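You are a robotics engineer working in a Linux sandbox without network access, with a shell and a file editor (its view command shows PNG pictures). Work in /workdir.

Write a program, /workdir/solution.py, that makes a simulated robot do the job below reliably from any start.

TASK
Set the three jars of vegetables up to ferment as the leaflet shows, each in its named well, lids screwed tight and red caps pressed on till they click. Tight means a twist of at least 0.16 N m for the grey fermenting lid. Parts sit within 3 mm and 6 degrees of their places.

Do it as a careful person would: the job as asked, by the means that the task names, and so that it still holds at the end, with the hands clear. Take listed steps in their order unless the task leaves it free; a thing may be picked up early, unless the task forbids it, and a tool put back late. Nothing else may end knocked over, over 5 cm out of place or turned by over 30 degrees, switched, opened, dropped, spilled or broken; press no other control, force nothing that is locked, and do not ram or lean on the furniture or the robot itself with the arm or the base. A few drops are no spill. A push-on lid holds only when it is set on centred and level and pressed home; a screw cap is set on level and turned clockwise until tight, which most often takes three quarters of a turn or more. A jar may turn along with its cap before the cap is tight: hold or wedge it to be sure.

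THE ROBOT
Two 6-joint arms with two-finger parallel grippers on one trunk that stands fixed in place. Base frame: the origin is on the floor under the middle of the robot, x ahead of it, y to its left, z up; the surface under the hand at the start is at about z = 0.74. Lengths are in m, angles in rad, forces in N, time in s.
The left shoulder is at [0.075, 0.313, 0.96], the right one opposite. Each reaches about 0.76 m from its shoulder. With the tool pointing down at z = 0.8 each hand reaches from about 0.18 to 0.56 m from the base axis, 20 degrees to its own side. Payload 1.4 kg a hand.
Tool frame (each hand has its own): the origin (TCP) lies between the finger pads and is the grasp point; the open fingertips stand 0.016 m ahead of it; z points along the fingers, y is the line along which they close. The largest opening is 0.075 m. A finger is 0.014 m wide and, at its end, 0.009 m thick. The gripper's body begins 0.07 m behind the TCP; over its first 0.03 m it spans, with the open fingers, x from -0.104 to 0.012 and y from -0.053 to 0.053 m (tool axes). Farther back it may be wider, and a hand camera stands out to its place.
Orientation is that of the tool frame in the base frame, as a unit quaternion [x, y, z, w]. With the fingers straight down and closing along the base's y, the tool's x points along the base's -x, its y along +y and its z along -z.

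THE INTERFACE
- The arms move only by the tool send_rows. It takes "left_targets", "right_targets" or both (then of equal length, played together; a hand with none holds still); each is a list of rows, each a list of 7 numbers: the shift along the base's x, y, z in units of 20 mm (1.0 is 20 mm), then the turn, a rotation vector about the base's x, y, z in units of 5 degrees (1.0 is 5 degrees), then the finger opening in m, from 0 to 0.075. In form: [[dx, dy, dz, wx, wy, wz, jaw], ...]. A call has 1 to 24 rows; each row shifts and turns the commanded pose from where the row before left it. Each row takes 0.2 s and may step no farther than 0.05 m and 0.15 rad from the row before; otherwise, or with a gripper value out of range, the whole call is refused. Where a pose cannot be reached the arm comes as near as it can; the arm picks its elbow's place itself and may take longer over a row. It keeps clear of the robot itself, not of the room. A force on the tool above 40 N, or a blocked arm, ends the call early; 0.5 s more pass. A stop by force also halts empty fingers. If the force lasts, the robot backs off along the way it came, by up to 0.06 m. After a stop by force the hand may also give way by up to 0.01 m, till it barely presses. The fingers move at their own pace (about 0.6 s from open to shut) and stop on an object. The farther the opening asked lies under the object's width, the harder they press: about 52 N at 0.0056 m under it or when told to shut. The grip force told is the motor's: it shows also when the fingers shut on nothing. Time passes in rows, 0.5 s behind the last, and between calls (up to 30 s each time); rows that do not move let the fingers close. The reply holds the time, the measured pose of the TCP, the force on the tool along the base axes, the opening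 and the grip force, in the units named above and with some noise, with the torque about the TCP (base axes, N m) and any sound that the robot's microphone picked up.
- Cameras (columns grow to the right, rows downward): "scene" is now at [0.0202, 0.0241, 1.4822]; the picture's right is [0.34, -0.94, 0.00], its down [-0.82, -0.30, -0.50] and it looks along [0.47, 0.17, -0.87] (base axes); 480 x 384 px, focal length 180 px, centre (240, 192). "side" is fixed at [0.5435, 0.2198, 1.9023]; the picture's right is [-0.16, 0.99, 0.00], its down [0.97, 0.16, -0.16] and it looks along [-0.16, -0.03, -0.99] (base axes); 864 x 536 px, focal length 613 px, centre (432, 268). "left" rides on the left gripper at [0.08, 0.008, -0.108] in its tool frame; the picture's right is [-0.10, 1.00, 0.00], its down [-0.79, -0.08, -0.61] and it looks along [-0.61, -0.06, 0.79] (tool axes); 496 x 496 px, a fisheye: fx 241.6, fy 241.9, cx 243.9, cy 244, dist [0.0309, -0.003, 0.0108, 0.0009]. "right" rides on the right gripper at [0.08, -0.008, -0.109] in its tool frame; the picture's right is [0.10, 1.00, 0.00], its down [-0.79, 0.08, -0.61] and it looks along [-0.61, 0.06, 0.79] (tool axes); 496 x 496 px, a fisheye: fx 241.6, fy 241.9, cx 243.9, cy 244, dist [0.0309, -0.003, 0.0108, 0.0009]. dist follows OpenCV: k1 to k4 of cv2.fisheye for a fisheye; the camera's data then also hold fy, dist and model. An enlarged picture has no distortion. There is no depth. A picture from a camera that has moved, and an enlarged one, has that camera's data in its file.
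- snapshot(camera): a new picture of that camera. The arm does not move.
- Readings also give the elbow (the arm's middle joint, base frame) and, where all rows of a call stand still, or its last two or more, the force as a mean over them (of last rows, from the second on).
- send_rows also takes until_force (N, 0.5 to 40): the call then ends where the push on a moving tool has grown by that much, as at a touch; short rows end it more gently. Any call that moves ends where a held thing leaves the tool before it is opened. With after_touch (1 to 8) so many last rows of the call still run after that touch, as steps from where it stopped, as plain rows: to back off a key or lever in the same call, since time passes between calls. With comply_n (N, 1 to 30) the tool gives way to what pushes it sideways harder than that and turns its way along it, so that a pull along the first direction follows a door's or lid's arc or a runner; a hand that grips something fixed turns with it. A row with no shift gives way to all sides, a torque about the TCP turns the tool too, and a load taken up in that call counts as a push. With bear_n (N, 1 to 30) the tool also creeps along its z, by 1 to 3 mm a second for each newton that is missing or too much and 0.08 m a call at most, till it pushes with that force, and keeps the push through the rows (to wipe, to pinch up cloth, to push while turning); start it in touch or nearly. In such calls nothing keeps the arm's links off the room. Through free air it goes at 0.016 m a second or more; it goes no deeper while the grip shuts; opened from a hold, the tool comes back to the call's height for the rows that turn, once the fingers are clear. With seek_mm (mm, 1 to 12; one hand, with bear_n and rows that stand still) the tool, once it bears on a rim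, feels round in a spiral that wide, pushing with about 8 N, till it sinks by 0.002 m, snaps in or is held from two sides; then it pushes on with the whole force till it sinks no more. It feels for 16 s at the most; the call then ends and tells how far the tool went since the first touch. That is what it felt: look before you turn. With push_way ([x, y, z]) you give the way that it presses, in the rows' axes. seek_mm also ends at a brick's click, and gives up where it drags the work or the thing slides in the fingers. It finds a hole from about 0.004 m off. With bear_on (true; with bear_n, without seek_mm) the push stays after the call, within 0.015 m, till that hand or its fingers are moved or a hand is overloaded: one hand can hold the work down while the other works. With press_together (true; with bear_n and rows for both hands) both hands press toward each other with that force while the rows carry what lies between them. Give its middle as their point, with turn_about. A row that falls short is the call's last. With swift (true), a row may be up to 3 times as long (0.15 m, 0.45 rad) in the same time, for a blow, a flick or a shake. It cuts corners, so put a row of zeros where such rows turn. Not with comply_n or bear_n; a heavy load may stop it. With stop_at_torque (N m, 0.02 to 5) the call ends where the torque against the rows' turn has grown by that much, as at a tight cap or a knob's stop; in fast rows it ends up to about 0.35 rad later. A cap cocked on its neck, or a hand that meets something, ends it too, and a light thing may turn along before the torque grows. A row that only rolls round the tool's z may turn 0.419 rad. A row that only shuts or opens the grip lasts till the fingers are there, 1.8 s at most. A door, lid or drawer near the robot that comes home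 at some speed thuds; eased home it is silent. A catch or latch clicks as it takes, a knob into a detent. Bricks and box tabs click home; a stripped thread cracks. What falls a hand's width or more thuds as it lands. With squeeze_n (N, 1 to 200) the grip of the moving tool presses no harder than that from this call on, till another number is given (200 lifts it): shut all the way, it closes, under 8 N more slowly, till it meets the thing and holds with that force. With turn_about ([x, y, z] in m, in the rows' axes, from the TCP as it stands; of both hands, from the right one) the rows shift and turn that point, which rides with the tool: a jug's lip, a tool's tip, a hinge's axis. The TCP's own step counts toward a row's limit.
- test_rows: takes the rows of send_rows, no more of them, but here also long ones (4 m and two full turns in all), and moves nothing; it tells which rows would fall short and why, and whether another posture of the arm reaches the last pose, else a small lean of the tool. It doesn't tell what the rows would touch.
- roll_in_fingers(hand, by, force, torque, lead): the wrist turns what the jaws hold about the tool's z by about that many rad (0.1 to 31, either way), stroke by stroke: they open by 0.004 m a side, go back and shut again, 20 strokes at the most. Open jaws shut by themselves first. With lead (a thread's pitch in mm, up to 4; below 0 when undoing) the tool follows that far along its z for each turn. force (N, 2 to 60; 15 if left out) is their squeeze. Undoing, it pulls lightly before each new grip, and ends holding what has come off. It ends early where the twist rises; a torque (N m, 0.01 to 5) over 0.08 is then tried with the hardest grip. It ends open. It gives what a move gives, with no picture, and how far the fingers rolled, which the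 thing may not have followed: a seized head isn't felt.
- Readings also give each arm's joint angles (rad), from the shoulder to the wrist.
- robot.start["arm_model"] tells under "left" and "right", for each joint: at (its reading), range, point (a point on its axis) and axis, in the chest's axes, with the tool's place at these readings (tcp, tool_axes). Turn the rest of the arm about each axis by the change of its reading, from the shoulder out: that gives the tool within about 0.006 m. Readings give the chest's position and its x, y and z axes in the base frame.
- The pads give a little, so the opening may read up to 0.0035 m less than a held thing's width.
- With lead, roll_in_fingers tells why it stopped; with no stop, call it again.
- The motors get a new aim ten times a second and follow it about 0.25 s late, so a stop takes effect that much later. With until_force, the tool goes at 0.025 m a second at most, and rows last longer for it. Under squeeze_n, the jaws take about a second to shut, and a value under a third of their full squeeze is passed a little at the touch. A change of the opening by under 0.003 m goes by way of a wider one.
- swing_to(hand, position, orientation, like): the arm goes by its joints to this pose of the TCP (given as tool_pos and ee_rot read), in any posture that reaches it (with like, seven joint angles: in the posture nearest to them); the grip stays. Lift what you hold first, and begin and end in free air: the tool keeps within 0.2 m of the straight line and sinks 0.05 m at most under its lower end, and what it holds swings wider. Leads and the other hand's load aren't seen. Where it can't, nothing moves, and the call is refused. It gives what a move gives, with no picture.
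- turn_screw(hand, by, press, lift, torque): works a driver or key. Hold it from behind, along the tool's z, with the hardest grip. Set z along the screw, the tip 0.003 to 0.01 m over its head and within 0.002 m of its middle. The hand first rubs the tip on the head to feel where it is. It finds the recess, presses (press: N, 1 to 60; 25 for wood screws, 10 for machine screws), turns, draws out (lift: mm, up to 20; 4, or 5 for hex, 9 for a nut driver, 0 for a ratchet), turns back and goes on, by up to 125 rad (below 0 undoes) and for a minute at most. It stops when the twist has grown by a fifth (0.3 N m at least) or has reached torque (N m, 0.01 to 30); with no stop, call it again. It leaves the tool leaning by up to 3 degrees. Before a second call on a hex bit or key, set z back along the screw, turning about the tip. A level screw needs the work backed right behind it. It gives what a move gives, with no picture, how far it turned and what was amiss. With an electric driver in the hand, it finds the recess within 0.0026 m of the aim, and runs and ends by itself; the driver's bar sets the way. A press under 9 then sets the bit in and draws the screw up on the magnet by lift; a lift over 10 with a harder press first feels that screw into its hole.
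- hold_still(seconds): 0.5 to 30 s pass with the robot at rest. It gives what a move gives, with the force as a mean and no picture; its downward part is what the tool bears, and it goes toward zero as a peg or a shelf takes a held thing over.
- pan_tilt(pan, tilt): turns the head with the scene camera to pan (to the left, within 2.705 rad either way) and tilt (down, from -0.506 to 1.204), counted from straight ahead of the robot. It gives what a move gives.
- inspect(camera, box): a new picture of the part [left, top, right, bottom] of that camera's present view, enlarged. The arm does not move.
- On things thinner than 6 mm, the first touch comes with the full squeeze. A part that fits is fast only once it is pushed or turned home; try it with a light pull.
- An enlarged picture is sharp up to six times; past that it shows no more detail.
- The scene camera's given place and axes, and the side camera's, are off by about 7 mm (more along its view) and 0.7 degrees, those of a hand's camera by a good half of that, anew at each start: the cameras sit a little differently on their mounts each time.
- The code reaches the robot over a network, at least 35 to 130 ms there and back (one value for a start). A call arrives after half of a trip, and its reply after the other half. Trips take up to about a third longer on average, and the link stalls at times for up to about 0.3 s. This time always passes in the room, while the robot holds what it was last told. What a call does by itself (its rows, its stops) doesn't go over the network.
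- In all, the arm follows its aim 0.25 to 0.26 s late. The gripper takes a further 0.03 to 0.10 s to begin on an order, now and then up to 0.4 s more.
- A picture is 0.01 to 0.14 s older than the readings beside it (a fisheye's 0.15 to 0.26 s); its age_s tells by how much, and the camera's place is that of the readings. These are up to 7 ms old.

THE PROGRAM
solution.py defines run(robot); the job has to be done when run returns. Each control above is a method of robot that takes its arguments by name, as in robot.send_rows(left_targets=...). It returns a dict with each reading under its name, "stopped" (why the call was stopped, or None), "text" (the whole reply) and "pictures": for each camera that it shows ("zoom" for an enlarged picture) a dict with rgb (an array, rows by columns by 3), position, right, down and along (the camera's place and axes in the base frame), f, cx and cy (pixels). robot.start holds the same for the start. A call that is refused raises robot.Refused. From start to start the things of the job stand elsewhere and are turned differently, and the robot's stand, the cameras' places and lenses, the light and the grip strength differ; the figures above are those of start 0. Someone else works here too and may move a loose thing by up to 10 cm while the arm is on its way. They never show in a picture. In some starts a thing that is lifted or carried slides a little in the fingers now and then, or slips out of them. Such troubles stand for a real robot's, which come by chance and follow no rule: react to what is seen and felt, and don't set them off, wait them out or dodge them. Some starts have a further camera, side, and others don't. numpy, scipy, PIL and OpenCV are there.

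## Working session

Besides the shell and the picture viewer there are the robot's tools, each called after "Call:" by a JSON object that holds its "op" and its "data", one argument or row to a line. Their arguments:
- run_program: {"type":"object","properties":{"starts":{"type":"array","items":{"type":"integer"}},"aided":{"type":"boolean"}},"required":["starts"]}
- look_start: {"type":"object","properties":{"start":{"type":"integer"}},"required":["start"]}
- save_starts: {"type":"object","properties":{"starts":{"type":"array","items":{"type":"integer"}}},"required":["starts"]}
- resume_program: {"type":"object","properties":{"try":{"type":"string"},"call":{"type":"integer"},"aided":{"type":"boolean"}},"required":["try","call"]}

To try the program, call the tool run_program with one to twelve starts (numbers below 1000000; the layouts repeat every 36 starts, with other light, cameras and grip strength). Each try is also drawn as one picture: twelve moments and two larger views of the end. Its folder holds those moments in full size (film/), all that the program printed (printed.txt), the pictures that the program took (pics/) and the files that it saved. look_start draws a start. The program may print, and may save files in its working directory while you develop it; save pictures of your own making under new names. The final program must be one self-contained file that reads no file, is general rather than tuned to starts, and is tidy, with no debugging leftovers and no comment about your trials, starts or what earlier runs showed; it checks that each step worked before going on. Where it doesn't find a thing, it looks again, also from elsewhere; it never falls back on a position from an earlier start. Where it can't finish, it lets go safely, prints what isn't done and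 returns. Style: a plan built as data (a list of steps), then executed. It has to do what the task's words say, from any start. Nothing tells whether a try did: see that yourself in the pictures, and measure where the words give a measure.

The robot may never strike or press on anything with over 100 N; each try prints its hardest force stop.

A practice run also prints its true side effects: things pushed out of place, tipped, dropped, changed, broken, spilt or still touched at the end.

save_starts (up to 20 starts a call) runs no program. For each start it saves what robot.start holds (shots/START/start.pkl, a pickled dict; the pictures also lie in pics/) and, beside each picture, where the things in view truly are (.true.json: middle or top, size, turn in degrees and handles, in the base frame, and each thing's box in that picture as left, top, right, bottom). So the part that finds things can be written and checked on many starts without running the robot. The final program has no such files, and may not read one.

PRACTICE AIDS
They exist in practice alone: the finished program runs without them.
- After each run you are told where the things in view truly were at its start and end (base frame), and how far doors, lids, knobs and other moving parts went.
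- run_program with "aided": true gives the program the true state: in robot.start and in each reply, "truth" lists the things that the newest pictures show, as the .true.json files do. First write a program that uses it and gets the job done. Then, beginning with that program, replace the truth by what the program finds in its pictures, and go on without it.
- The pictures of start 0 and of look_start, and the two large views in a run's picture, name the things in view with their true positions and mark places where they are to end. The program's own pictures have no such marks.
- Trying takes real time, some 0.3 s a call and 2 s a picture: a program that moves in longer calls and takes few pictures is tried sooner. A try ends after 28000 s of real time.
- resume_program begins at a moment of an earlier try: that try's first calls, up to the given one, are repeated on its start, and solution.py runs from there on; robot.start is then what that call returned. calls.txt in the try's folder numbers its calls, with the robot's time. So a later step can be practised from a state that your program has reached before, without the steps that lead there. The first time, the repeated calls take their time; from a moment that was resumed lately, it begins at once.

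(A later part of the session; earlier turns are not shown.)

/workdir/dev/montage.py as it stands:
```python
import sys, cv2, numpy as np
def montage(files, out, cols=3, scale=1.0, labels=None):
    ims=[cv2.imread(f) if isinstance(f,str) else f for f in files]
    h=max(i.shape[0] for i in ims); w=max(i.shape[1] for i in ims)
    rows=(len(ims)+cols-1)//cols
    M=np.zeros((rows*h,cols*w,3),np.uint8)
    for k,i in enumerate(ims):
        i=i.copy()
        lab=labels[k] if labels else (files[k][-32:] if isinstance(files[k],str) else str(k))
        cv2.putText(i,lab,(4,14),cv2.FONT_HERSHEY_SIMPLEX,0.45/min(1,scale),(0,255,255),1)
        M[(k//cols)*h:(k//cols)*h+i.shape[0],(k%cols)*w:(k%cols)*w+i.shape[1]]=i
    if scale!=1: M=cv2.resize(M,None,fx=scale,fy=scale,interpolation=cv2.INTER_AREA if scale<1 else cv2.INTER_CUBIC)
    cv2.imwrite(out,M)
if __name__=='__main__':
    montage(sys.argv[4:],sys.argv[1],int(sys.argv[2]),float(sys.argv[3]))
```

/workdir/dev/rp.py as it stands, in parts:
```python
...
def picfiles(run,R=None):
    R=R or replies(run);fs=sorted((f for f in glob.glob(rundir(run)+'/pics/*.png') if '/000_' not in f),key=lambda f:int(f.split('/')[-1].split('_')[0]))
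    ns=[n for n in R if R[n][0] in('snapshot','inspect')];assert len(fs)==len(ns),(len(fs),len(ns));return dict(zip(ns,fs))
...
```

```bash
cd /workdir/dev; grep -n "look 64[0-9]\|look 65[0-4]" ../runs/026_start10/log.txt | cut -c1-140; python - <<'E'
from rp import *
F=picfiles('026_start10')
print({n:F[n][-14:] for n in F if 641<n<655 or 65<n<72})
montage([F[n] for n in (644,650,66,67,68,69) if n in F],'m.png',3,0.7)
E
```

```text
489:  look 644 lid:0.52[1.3 -1.4 2.5] wei:MISS cap:0.70 
490:  look 645 lid:MISS  lid-true[-4.8 4.0 -0.1] lean 0.1/180
498:  look 647 lid:0.46 cap:0.78 
499:  look 648 lid:MISS  lid-true[-4.8 3.6 0.2] lean 0.1/180
507:  look 650 lid:MISS cap:0.81 
508:  look 651 lid:MISS  lid-true[-4.0 4.1 0.1] lean 0.1/180
516:  look 653 lid:0.46 cap:0.82 
517:  look 654 lid:MISS  lid-true[-4.4 4.0 0.2] lean 0.1/180
{66: 's/079_left.png', 67: 's/080_zoom.png', 68: 's/081_zoom.png', 69: 's/082_zoom.png', 70: 's/083_zoom.png', 644: 's/691_left.png', 645: 's/692_zoom.png', 647: 's/694_left.png', 648: 's/695_zoom.png', 650: 's/697_left.png', 651: 's/698_zoom.png', 653: 's/700_left.png', 654: 's/701_zoom.png'}
```

View /workdir/dev/m.png

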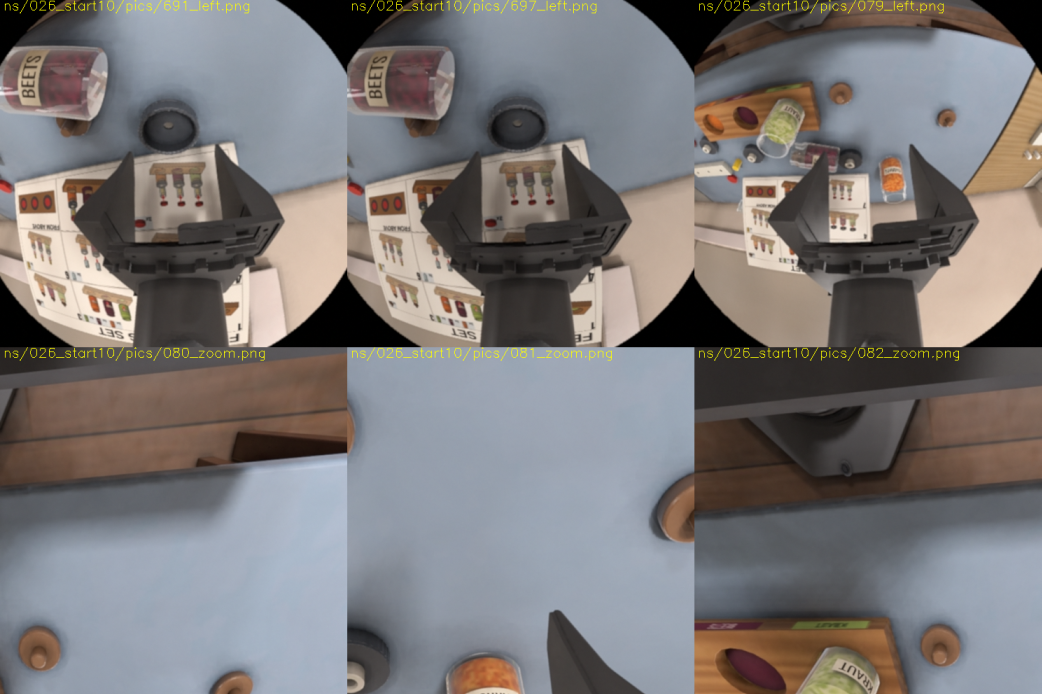

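```bash
cd /workdir/dev; cp -r src src_before_handover; sed -n 1,108p src/00_geometry.py | grep -n -A7 "^def pointing\|^def raised\|^def lean\|^def pose\|^def carry\|^class Trouble\|^class Moved\|^class Hindered" | grep -v '^--' | cut -d- -f2- | head -80; head -22 src/00_geometry.py
```

```text
22:class Trouble(Exception):
    """A step did not go as it should; the text says what was seen or felt."""


26:class Moved(Trouble):
    """Something is not where it was, but its new place is known."""


30:class Hindered(Trouble):
    """The arm could not do as it should, and had better try another way."""


# ---------------------------------------------------------------------------- geometry

def unit(v):
    return v / (norm(v, axis=-1, keepdims=True) + 1e-12)
40:def pose(place=(0.0, 0.0, 0.0), axes=np.eye(3)):
    """Homogeneous transform; both parts may have leading dimensions."""
    place, axes = np.asarray(place, float), np.asarray(axes, float)
    out = np.zeros(np.broadcast_shapes(place.shape[:-1], axes.shape[:-2]) + (4, 4))
    out[..., :3, :3], out[..., :3, 3], out[..., 3, 3] = axes, place, 1.0
    return out


71:def carry(frame, points):
    """Points (rows) given in a frame, expressed outside it."""
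    if frame.ndim == 2:
        return points @ frame[:3, :3].T + frame[:3, 3]
    rows = frame[..., :3, :].reshape(-1, 4) @ np.c_[points, np.ones(len(points))].T
    return np.swapaxes(rows.reshape(frame.shape[:-2] + (3, len(points))), -1, -2)


85:def lean(frame):
    """Angle between a frame's z and the vertical."""
    return np.arccos(np.clip(frame[..., 2, 2], -1, 1))


90:def raised(frame, height):
    return pose(np.asarray(height, float)[..., None] * UP) @ frame


def grid(*ranges):
    return np.stack(np.meshgrid(*ranges, indexing="ij"), -1).reshape(-1, len(ranges))


103:def pointing(heading, tilt):
    """Tool axes with the fingers leaning by tilt from straight down toward heading."""
    lean_axes = turn(np.asarray(tilt, float)[..., None] * np.array([0.0, -1.0, 0.0]))
    return spin(heading)[..., :3, :3] @ lean_axes @ np.diag([-1.0, 1.0, -1.0])


"""Sets three jars of vegetables up to ferment: jars, weights, lids, airlocks, floats, caps.

Things are found by fitting their outlines to the pictures. One Kalman filter holds their poses
together with the errors of the arms and of the cameras' mounts, so that each look serves both.
The job itself is the list of steps from make_plan(), which run() carries out.
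"""
import copy
import itertools
from dataclasses import dataclass, replace

import cv2
import numpy as np
from numpy.linalg import norm
from scipy.spatial.transform import Rotation

MM = 1e-3
DEG = np.pi / 180
TABLE_Z, TABLE_SIZE = 0.74, np.array([0.55, 1.17])
UP = np.array([0.0, 0.0, 1.0])


class Trouble(Exception):
```

```bash
cd /workdir/dev && wc -l src/*.py && ls && ls /workdir && cat build.py
```

```text
   163 src/00_geometry.py
   200 src/10_shapes.py
   154 src/20_view.py
   172 src/30_belief.py
   501 src/40_sight.py
   166 src/50_arm.py
   325 src/60_planner.py
   519 src/70_job.py
  2200 total
__pycache__
a1.py
a2.py
a3.py
b1.py
b2.py
ba.pkl
base.py
build.py
c1.py
c2.py
c3.py
c4.py
ck.py
e1.py
e2.py
ed.py
f1.py
furn0.pkl
furn1.pkl
furn10.pkl
furn11.pkl
furn12.pkl
furn13.pkl
furn14.pkl
furn15.pkl
furn16.pkl
furn17.pkl
furn2.pkl
furn3.pkl
furn4.pkl
furn5.pkl
furn6.pkl
furn7.pkl
furn8.pkl
furn9.pkl
harness.py
harness_old.py
j1.py
j2.py
j3.py
k1.py
k2.py
k3.py
k4.py
kin0.py
l1.py
l2.py
l3.py
l4.py
lf.py
lib.py
m.png
m2.png
montage.py
o1.txt
o2.txt
ov
p1.py
p2.py
p3.py
pnp0.pkl
pnp006.pkl
pnp4.pkl
probe1.py
q1.py
q2.py
q3.py
q4.py
r1.py
r2.py
r3.sh
rec.py
reg.pkl
rp.py
s1.py
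s9.py
sm.py
smoke.py
src
src_before_handover
st1.py
t1.py
t2.py
t3.py
t4.py
t5.py
t6.py
t7.py
topple.py
truth.py
tw.py
v1.py
vis0.py
x1.py
x2.py
x3.py
dev
pics
runs
shots
solution.py
start0
import glob,sys
s=''.join(open(f).read().rstrip('\n')+'\n\n\n' for f in sorted(glob.glob('/workdir/dev/src/*.py'))).rstrip('\n')+'\n'
if len(sys.argv)>1 and sys.argv[1]!='final':
    s+=open('/workdir/dev/harness.py').read()+''.join(open(f).read() for f in sys.argv[2:])
open('/workdir/solution.py','w').write(s);compile(s,'solution.py','exec');print(len(s.split('\n')),'lines')
```

```bash
cd /workdir/dev && cat src/00_geometry.py src/10_shapes.py
```

```text
"""Sets three jars of vegetables up to ferment: jars, weights, lids, airlocks, floats, caps.

Things are found by fitting their outlines to the pictures. One Kalman filter holds their poses
together with the errors of the arms and of the cameras' mounts, so that each look serves both.
The job itself is the list of steps from make_plan(), which run() carries out.
"""
import copy
import itertools
from dataclasses import dataclass, replace

import cv2
import numpy as np
from numpy.linalg import norm
from scipy.spatial.transform import Rotation

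MM = 1e-3
DEG = np.pi / 180
TABLE_Z, TABLE_SIZE = 0.74, np.array([0.55, 1.17])
UP = np.array([0.0, 0.0, 1.0])


class Trouble(Exception):
    """A step did not go as it should; the text says what was seen or felt."""


class Moved(Trouble):
    """Something is not where it was, but its new place is known."""


class Hindered(Trouble):
    """The arm could not do as it should, and had better try another way."""


# ---------------------------------------------------------------------------- geometry

def unit(v):
    return v / (norm(v, axis=-1, keepdims=True) + 1e-12)


def pose(place=(0.0, 0.0, 0.0), axes=np.eye(3)):
    """Homogeneous transform; both parts may have leading dimensions."""
    place, axes = np.asarray(place, float), np.asarray(axes, float)
    out = np.zeros(np.broadcast_shapes(place.shape[:-1], axes.shape[:-2]) + (4, 4))
    out[..., :3, :3], out[..., :3, 3], out[..., 3, 3] = axes, place, 1.0
    return out


def turn(rotvec):
    rotvec = np.asarray(rotvec, float)
    return Rotation.from_rotvec(rotvec.reshape(-1, 3)).as_matrix().reshape(rotvec.shape + (3,))


def rotvec_of(axes):
    return Rotation.from_matrix(axes).as_rotvec()


def nudge(twist):
    """Transform for a small shift and turn."""
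    return pose(twist[..., :3], turn(twist[..., 3:]))


def spin(angle):
    return pose(axes=turn(np.asarray(angle, float)[..., None] * UP))


def inverse(frame):
    axes = np.swapaxes(frame[..., :3, :3], -1, -2)
    return pose(-(axes @ frame[..., :3, 3:])[..., 0], axes)


def carry(frame, points):
    """Points (rows) given in a frame, expressed outside it."""
    if frame.ndim == 2:
        return points @ frame[:3, :3].T + frame[:3, 3]
    rows = frame[..., :3, :].reshape(-1, 4) @ np.c_[points, np.ones(len(points))].T
    return np.swapaxes(rows.reshape(frame.shape[:-2] + (3, len(points))), -1, -2)


def adjoint(frame):
    """Matrix that expresses a twist given in a frame outside it."""
    axes = frame[:3, :3]
    return np.block([[axes, np.cross(frame[:3, 3], axes.T).T], [np.zeros((3, 3)), axes]])


def lean(frame):
    """Angle between a frame's z and the vertical."""
    return np.arccos(np.clip(frame[..., 2, 2], -1, 1))


def raised(frame, height):
    return pose(np.asarray(height, float)[..., None] * UP) @ frame


def grid(*ranges):
    return np.stack(np.meshgrid(*ranges, indexing="ij"), -1).reshape(-1, len(ranges))


def span(half, step):
    count = int(np.ceil(half / step))
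    return np.arange(-count, count + 1) * step


def pointing(heading, tilt):
    """Tool axes with the fingers leaning by tilt from straight down toward heading."""
    lean_axes = turn(np.asarray(tilt, float)[..., None] * np.array([0.0, -1.0, 0.0]))
    return spin(heading)[..., :3, :3] @ lean_axes @ np.diag([-1.0, 1.0, -1.0])


# ---------------------------------------------------------------------------- kinematics

UPPER_ARM, FOREARM, FOREARM_BEND = 0.264, np.hypot(0.245, 0.06), np.arctan2(0.06, 0.245)
SHOULDER_OUT, WRIST_LINK = 0.02, 0.074
WRIST_IN_TOOL = np.array([-0.0439, 0.0, -0.1663])
ARM_FOOT = {"left": np.array([0.06, 0.3, 0.96]), "right": np.array([0.06, -0.3, 0.96])}
# Joints as used here: swing, shoulder, elbow, wrist pitch, wrist yaw, roll, alike for both arms.
JOINT_LOW = np.array([-2.5, -1.5, FOREARM_BEND + 0.39, -1.5, -1.35, -2.02])
JOINT_HIGH = np.array([2.5, 2.02, 2.9, 1.5, 1.35, 2.02])
JOINT_SPARE = np.array([0.08, 0.036, 0.08, 0.036, 0.18, 0.036])    # how far these limits may be overstepped


def chain(side, joints):
    """A point on each joint's axis, those axes and the tool's pose."""
    swing, shoulder, elbow, bend, yaw, roll = np.moveaxis(joints[..., None], -2, 0)
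    out = np.concatenate([np.cos(swing), np.sin(swing), 0 * swing], -1)
    across = np.cross(UP, out)
    fore, pitch = shoulder + elbow - FOREARM_BEND, shoulder + elbow + bend - np.pi / 2
    link = np.cos(pitch) * out - np.sin(pitch) * UP
    back = -np.sin(pitch) * out - np.cos(pitch) * UP
    z = np.cos(yaw) * link + np.sin(yaw) * across
    x = np.cos(roll) * back + np.sin(roll) * np.cross(z, back)
    steps = [ARM_FOOT[side] + 0 * out, SHOULDER_OUT * out,
             UPPER_ARM * (np.sin(shoulder) * out + np.cos(shoulder) * UP),
             FOREARM * (np.sin(fore) * out + np.cos(fore) * UP), WRIST_LINK * link, 0 * out]
    points = np.cumsum(np.stack(steps, -2), -2)
    axes = np.stack([UP + 0 * out, across, across, across, -back, z], -2)
    tool = np.stack([x, np.cross(z, x), z], -1)
    return points, axes, pose(points[..., 5, :] - tool @ WRIST_IN_TOOL, tool)


def solve_joints(side, tool):
    """Joints for a tool pose; the elbow is straight where the pose is too far."""
    x, z = tool[..., :3, 0], tool[..., :3, 2]
    wrist = tool[..., :3, 3] + tool[..., :3, :3] @ WRIST_IN_TOOL - ARM_FOOT[side]
    swing = np.arctan2(wrist[..., 1], wrist[..., 0])
    out = np.stack([np.cos(swing), np.sin(swing), 0 * swing], -1)
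    pitch = np.arctan2(-z[..., 2], (z * out).sum(-1))
    yaw = np.arcsin(np.clip((z * np.cross(UP, out)).sum(-1), -1, 1))
    ahead = (wrist * out).sum(-1) - SHOULDER_OUT - WRIST_LINK * np.cos(pitch)
    above = wrist[..., 2] + WRIST_LINK * np.sin(pitch)
    fold = np.arccos(np.clip((ahead ** 2 + above ** 2 - UPPER_ARM ** 2 - FOREARM ** 2)
                             / (2 * UPPER_ARM * FOREARM), -1, 1))
    shoulder = np.arctan2(ahead, above) - np.arctan2(FOREARM * np.sin(fold), UPPER_ARM + FOREARM * np.cos(fold))
    elbow = fold + FOREARM_BEND
    back = -np.sin(pitch)[..., None] * out - np.cos(pitch)[..., None] * UP
    roll = np.arctan2((x * np.cross(z, back)).sum(-1), (x * back).sum(-1))
    return np.stack([swing, shoulder, elbow, pitch - shoulder - elbow + np.pi / 2, yaw, roll], -1)


def joint_room(joints):
    """Angle left to the nearest joint limit; negative beyond it."""
    return np.minimum(joints - JOINT_LOW, JOINT_HIGH - joints).min(-1)


# ---------------------------------------------------------------------------- shapes

@dataclass
class Lathe:
    """A surface of revolution: (radius, height) in mm from the bottom up."""
    profile: tuple
    solid: bool = True
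    rings: tuple = ()     # corners whose whole circle shows
    hidden: tuple = ()    # corners whose circle does not show
    faint: bool = False   # shows only in close pictures or from the side


@dataclass
class Shape:
    height: float
    lathes: tuple = ()
    prism: tuple = ()     # length along y and the cross-section's corners (x, z), in mm
    bodies: tuple = ()    # cylinders (radius, bottom, top) in mm that fill the thing out
    dye: tuple = ()       # points in mm that show its colour


def ring(radius, height, count=12):
    return tuple((radius * np.cos(a), radius * np.sin(a), height) for a in np.arange(count) * 2 * np.pi / count)


def block(length, width, height):
    return length, ((-width / 2, 0), (width / 2, 0), (width / 2, height), (-width / 2, height))


SHAPES = {
    "jar": Shape(0.105, (Lathe(((26.3, 2.8), (26.3, 70.6)), rings=(1,)), Lathe(((25.6, 103.9),), False, (0,)),
                         Lathe(((22.85, 103.9),), False, (0,)), Lathe(((29.1, 25), (29.1, 84)), False, (), (0, 1), True)),
                 bodies=((29, 0, 105),), dye=ring(17, 66)),
    "weight": Shape(0.0293, (Lathe(((20.55, 0.3), (20.55, 8.7), (19.4, 11.3))),
                             Lathe(((6.85, 11.3), (6.85, 27.7), (4.9, 29.3)), hidden=(0,))),
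                    bodies=((20.6, 0, 11), (7, 11, 29.3)), dye=ring(15, 6)),
    "lid": Shape(0.0278, (Lathe(((29.7, 0), (29.7, 15.2))), Lathe(((11, 15.5), (11, 26.7), (10.1, 27.8))),
                          Lathe(((6.2, 27.8),), False, (0,))), bodies=((30, 0, 15.5), (11, 15.5, 28)), dye=ring(25, 8)),
    "airlock": Shape(0.068, (Lathe(((17, 18.5), (17, 68)), False, (1,)), Lathe(((15.1, 68),), False, (0,)),
                             Lathe(((15.1, 18.9),), False, (0,)), Lathe(((3.95, 19.4), (3.95, 50.5), (2.6, 51.8))),
                             Lathe(((2.3, 0), (4, 5), (4, 15)), False, (), (1, 2), True)),
                     bodies=((4, 0, 18), (17, 18, 68))),
    "float": Shape(0.03, (Lathe(((10.4, 0), (10.4, 29), (9.3, 29.9))), Lathe(((6.5, 0),), False, (0,))),
                   bodies=((10.5, 0, 30),), dye=ring(6, 18)),
    "cap": Shape(0.012, (Lathe(((20.4, 0), (20.4, 11.4), (19.3, 12))),), bodies=((20.5, 0, 12),), dye=ring(14, 7)),
    "well": Shape(0.0177, (Lathe(((30.4, 17.7),), False, (0,)),)),
    "stand": Shape(0.028, prism=block(300, 92, 27.7),
                   dye=tuple(itertools.product((-34, 34), (-138, -50, 50, 138), (27.7,)))),
    "rack": Shape(0.017, prism=block(200, 50, 17), dye=tuple(itertools.product((-15, 15), (-88, -30, 30, 88), (17,)))),
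    "leaflet": Shape(0.265, prism=(420, ((0, 0), (120, 0), (144, 265))),
                     dye=tuple((144 * up, y, 265 * up) for up in (0.05, 0.3, 0.58, 0.85) for y in (-195, -75, 75, 195))),
}
WELL_FLOOR, WELL_PITCH = 0.010, 0.1
VEGETABLES = ("kraut", "beet", "carrot")
# Colours against the table's: log red/green, log blue/green and log brightness.
COLOURS = {
    "kraut": (0.05, -0.6, 0.12), "beet": (0.68, 0.08, -0.9), "carrot": (0.66, -0.76, -0.25),
    "weight": (0.34, -0.3, -0.44), "lid": (0.07, -0.04, -0.62), "float": (0.28, -1.16, 0.15),
    "cap": (1.16, -0.2, -0.8), "stand": (0.43, -0.51, -0.12), "rack": (0.14, -0.2, 0.36), "leaflet": (0.15, -0.2, 0.25),
}


def lathe_outline(lathe, eye, step):
    """Points and tangents of a lathe's outline as seen from eye."""
    profile = np.array(lathe.profile, float) * MM
    facing, away = np.arctan2(eye[1], eye[0]), max(np.hypot(eye[0], eye[1]), 1e-6)
    rises = np.diff(profile, axis=0)
    grazing = np.arccos(np.clip((profile[:-1, 0] + rises[:, 0] * (eye[2] - profile[:-1, 1]) / rises[:, 1]) / away, -1, 1))
    seen = [np.pi * (eye[2] < profile[0, 1]), *grazing, np.pi * (eye[2] > profile[-1, 1])]
    for corner, (radius, height) in enumerate(profile):
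        low, high = sorted(seen[corner:corner + 2])
        low *= corner not in lathe.rings
        count = int((high - low) * radius / min(step, radius / 4) + 0.5) * (corner not in lathe.hidden)
        arc = low + (high - low) * (np.arange(count) + 0.5) / max(count, 1)
        arc = facing + np.r_[arc, -arc]
        yield np.c_[radius * np.cos(arc), radius * np.sin(arc), height + 0 * arc, -np.sin(arc), np.cos(arc), 0 * arc]
    for start, rise, angle in zip(profile, rises, grazing):
        count = int(norm(rise) / step) * (0 < angle < np.pi)
        line = start + rise * (np.arange(count)[:, None] + 0.5) / max(count, 1)
        for way in (facing - angle, facing + angle):
            plane = np.array([[np.cos(way), np.sin(way), 0], [0, 0, 1]])
            yield np.c_[line @ plane, np.tile(unit(rise) @ plane, (count, 1))]


def line_outline(start, end, step):
    count = max(int(norm(end - start) / step), 1)
    points = start + (end - start) * (np.arange(count)[:, None] + 0.5) / count
    return np.c_[points, np.tile(unit(end - start), (count, 1))]


def prism_faces(prism):
    """Outward normals and offsets of a prism's faces: the long ones, then the two ends."""
    section = np.insert(np.array(prism[1], float) * MM, 1, 0, axis=1)
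    normals = unit(np.cross([0, 1, 0], np.roll(section, -1, 0) - section))
    offsets = np.r_[(normals * section).sum(1), [prism[0] * MM / 2] * 2]
    return section, np.r_[normals, [[0, -1, 0], [0, 1, 0]]], offsets


def prism_outline(prism, eye, step):
    section, normals, offsets = prism_faces(prism)
    shows = normals @ eye > offsets
    ends = normals[-2:] * offsets[-1]
    for face, (corner, following) in enumerate(zip(section, np.roll(section, -1, 0))):
        if shows[face] or shows[(face - 1) % len(section)]:
            yield line_outline(corner + ends[0], corner + ends[1], step)
        for end, end_shows in zip(ends, shows[-2:]):
            if shows[face] or end_shows:
                yield line_outline(corner + end, following + end, step)


def behind_cylinder(points, eye, radius, bottom, top):
    ray = eye - points
    a = (ray[:, :2] ** 2).sum(1) + 1e-12
    b = (points[:, :2] * ray[:, :2]).sum(1)
    square = b * b - a * ((points[:, :2] ** 2).sum(1) - radius ** 2)
    root = np.sqrt(np.maximum(square, 0))
    cuts = (np.array([[bottom], [top]]) - points[:, 2]) / (ray[:, 2] + 1e-12)
    enter = np.maximum(np.maximum((-b - root) / a, cuts.min(0)), 0)
    return (square > 0) & (enter < np.minimum(np.minimum((root - b) / a, cuts.max(0)), 1))


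def behind_prism(points, eye, prism):
    _, normals, offsets = prism_faces(prism)
    rate = (eye - points) @ normals.T + 1e-12
    cuts = (offsets - points @ normals.T) / rate
    return np.where(rate < 0, cuts, 0).max(1).clip(0) < np.where(rate > 0, cuts, 1).min(1).clip(None, 1)


def outline(shape, eye, step):
    """Rows of point and tangent on all edges that a shape shows to eye, in its own frame."""
    if shape.prism:
        return np.concatenate(list(prism_outline(shape.prism, eye, 3 * step)))
    parts, plain = [], step < 1.8 * MM or eye[2] < 0.5 * norm(eye[:2])
    for lathe in (lathe for lathe in shape.lathes if plain or not lathe.faint):
        rows = np.concatenate(list(lathe_outline(lathe, eye, step)))
        for other in shape.lathes:
            if other.solid and other is not lathe:
                (radius, bottom), top = other.profile[0], other.profile[-1][1]
                rows = rows[~behind_cylinder(rows[:, :3], eye, (radius - 0.3) * MM, (bottom + 0.3) * MM, (top - 0.3) * MM)]
        parts.append(rows)
    return np.concatenate(parts)


def hidden_by(shape, points, eye):
    """Which points a shape hides from eye, all in its frame."""
    points = points + 1.5 * MM * unit(eye - points)
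    if shape.prism:
        return behind_prism(points, eye, shape.prism)
    hidden = np.zeros(len(points), bool)
    for lathe in shape.lathes:
        if lathe.solid:
            (radius, bottom), top = lathe.profile[0], lathe.profile[-1][1]
            hidden |= behind_cylinder(points, eye, (radius + 0.7) * MM, bottom * MM, (top + 0.7) * MM)
    return hidden


def fallen_stances(kind, count=24):
    """Poses of a part that lies on its side over the origin, turned all round; none if it is too squat to fall."""
    shape = SHAPES[kind]
    lying = pose([-shape.height / 2, 0, shape.bodies[-1][0] * MM], turn([0, np.pi / 2, 0]))
    return list(spin(np.arange(count) * 2 * np.pi / count) @ lying) if kind in ("airlock", "float") else []


def hull_of(shape):
    """Corners of a hull round a shape."""
    if shape.prism:
        return np.array([(x, y, z) for x, z in shape.prism[1] for y in (-shape.prism[0] / 2, shape.prism[0] / 2)]) * MM
    return np.array([point for radius, *heights in shape.bodies for z in heights for point in ring(radius, z)]).reshape(-1, 3) * MM


def shape_distance(shape, points):
    """Signed distance from points in a shape's frame to it."""
    if shape.prism:
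        _, normals, offsets = prism_faces(shape.prism)
        over = points @ normals.T - offsets
        return np.where(over.max(-1) > 0, norm(over.clip(0), axis=-1), over.max(-1))
    radial, height = np.hypot(points[..., 0], points[..., 1]), points[..., 2]
    nearest = np.full(radial.shape, np.inf)
    for radius, bottom, top in np.array(shape.bodies).reshape(-1, 3) * MM:
        out, over = radial - radius, np.maximum(bottom - height, height - top)
        nearest = np.minimum(nearest, np.hypot(out.clip(0), over.clip(0)) + np.maximum(out, over).clip(None, 0))
    return nearest


# The gripper in its tool frame, in mm; a finger's y counts from its inner face.
FINGER_EDGES = (((6, 0, 16), (-6, 0, 16), (-30, 0.8, -10.4)), ((6, 3, 16), (6, 7.65, -10.6), (6, 12.8, -23)))
FINGER_HULL = ((7, -1, 17), (-7, -1, 17), (7, 4.5, 17), (-32, -1, -10), (-106, -1, -48), (8, -1, -60),
               (7, 11, -10), (8, 33, -42), (8, 33, -60))
PALM_HULL = tuple(itertools.product((-105, 14), (-62, 62), (-50, -125)))


def on_finger(corners, opening, way):
    return (np.array(corners) * MM + [0, opening / 2, 0]) * [1, way, 1]


def finger_outline(opening):
    lines = [on_finger(edge, opening, way) for edge in FINGER_EDGES for way in (-1, 1)]
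    return np.concatenate([line_outline(start, end, 0.7 * MM)[1:-1] for line in lines for start, end in zip(line, line[1:])])
```

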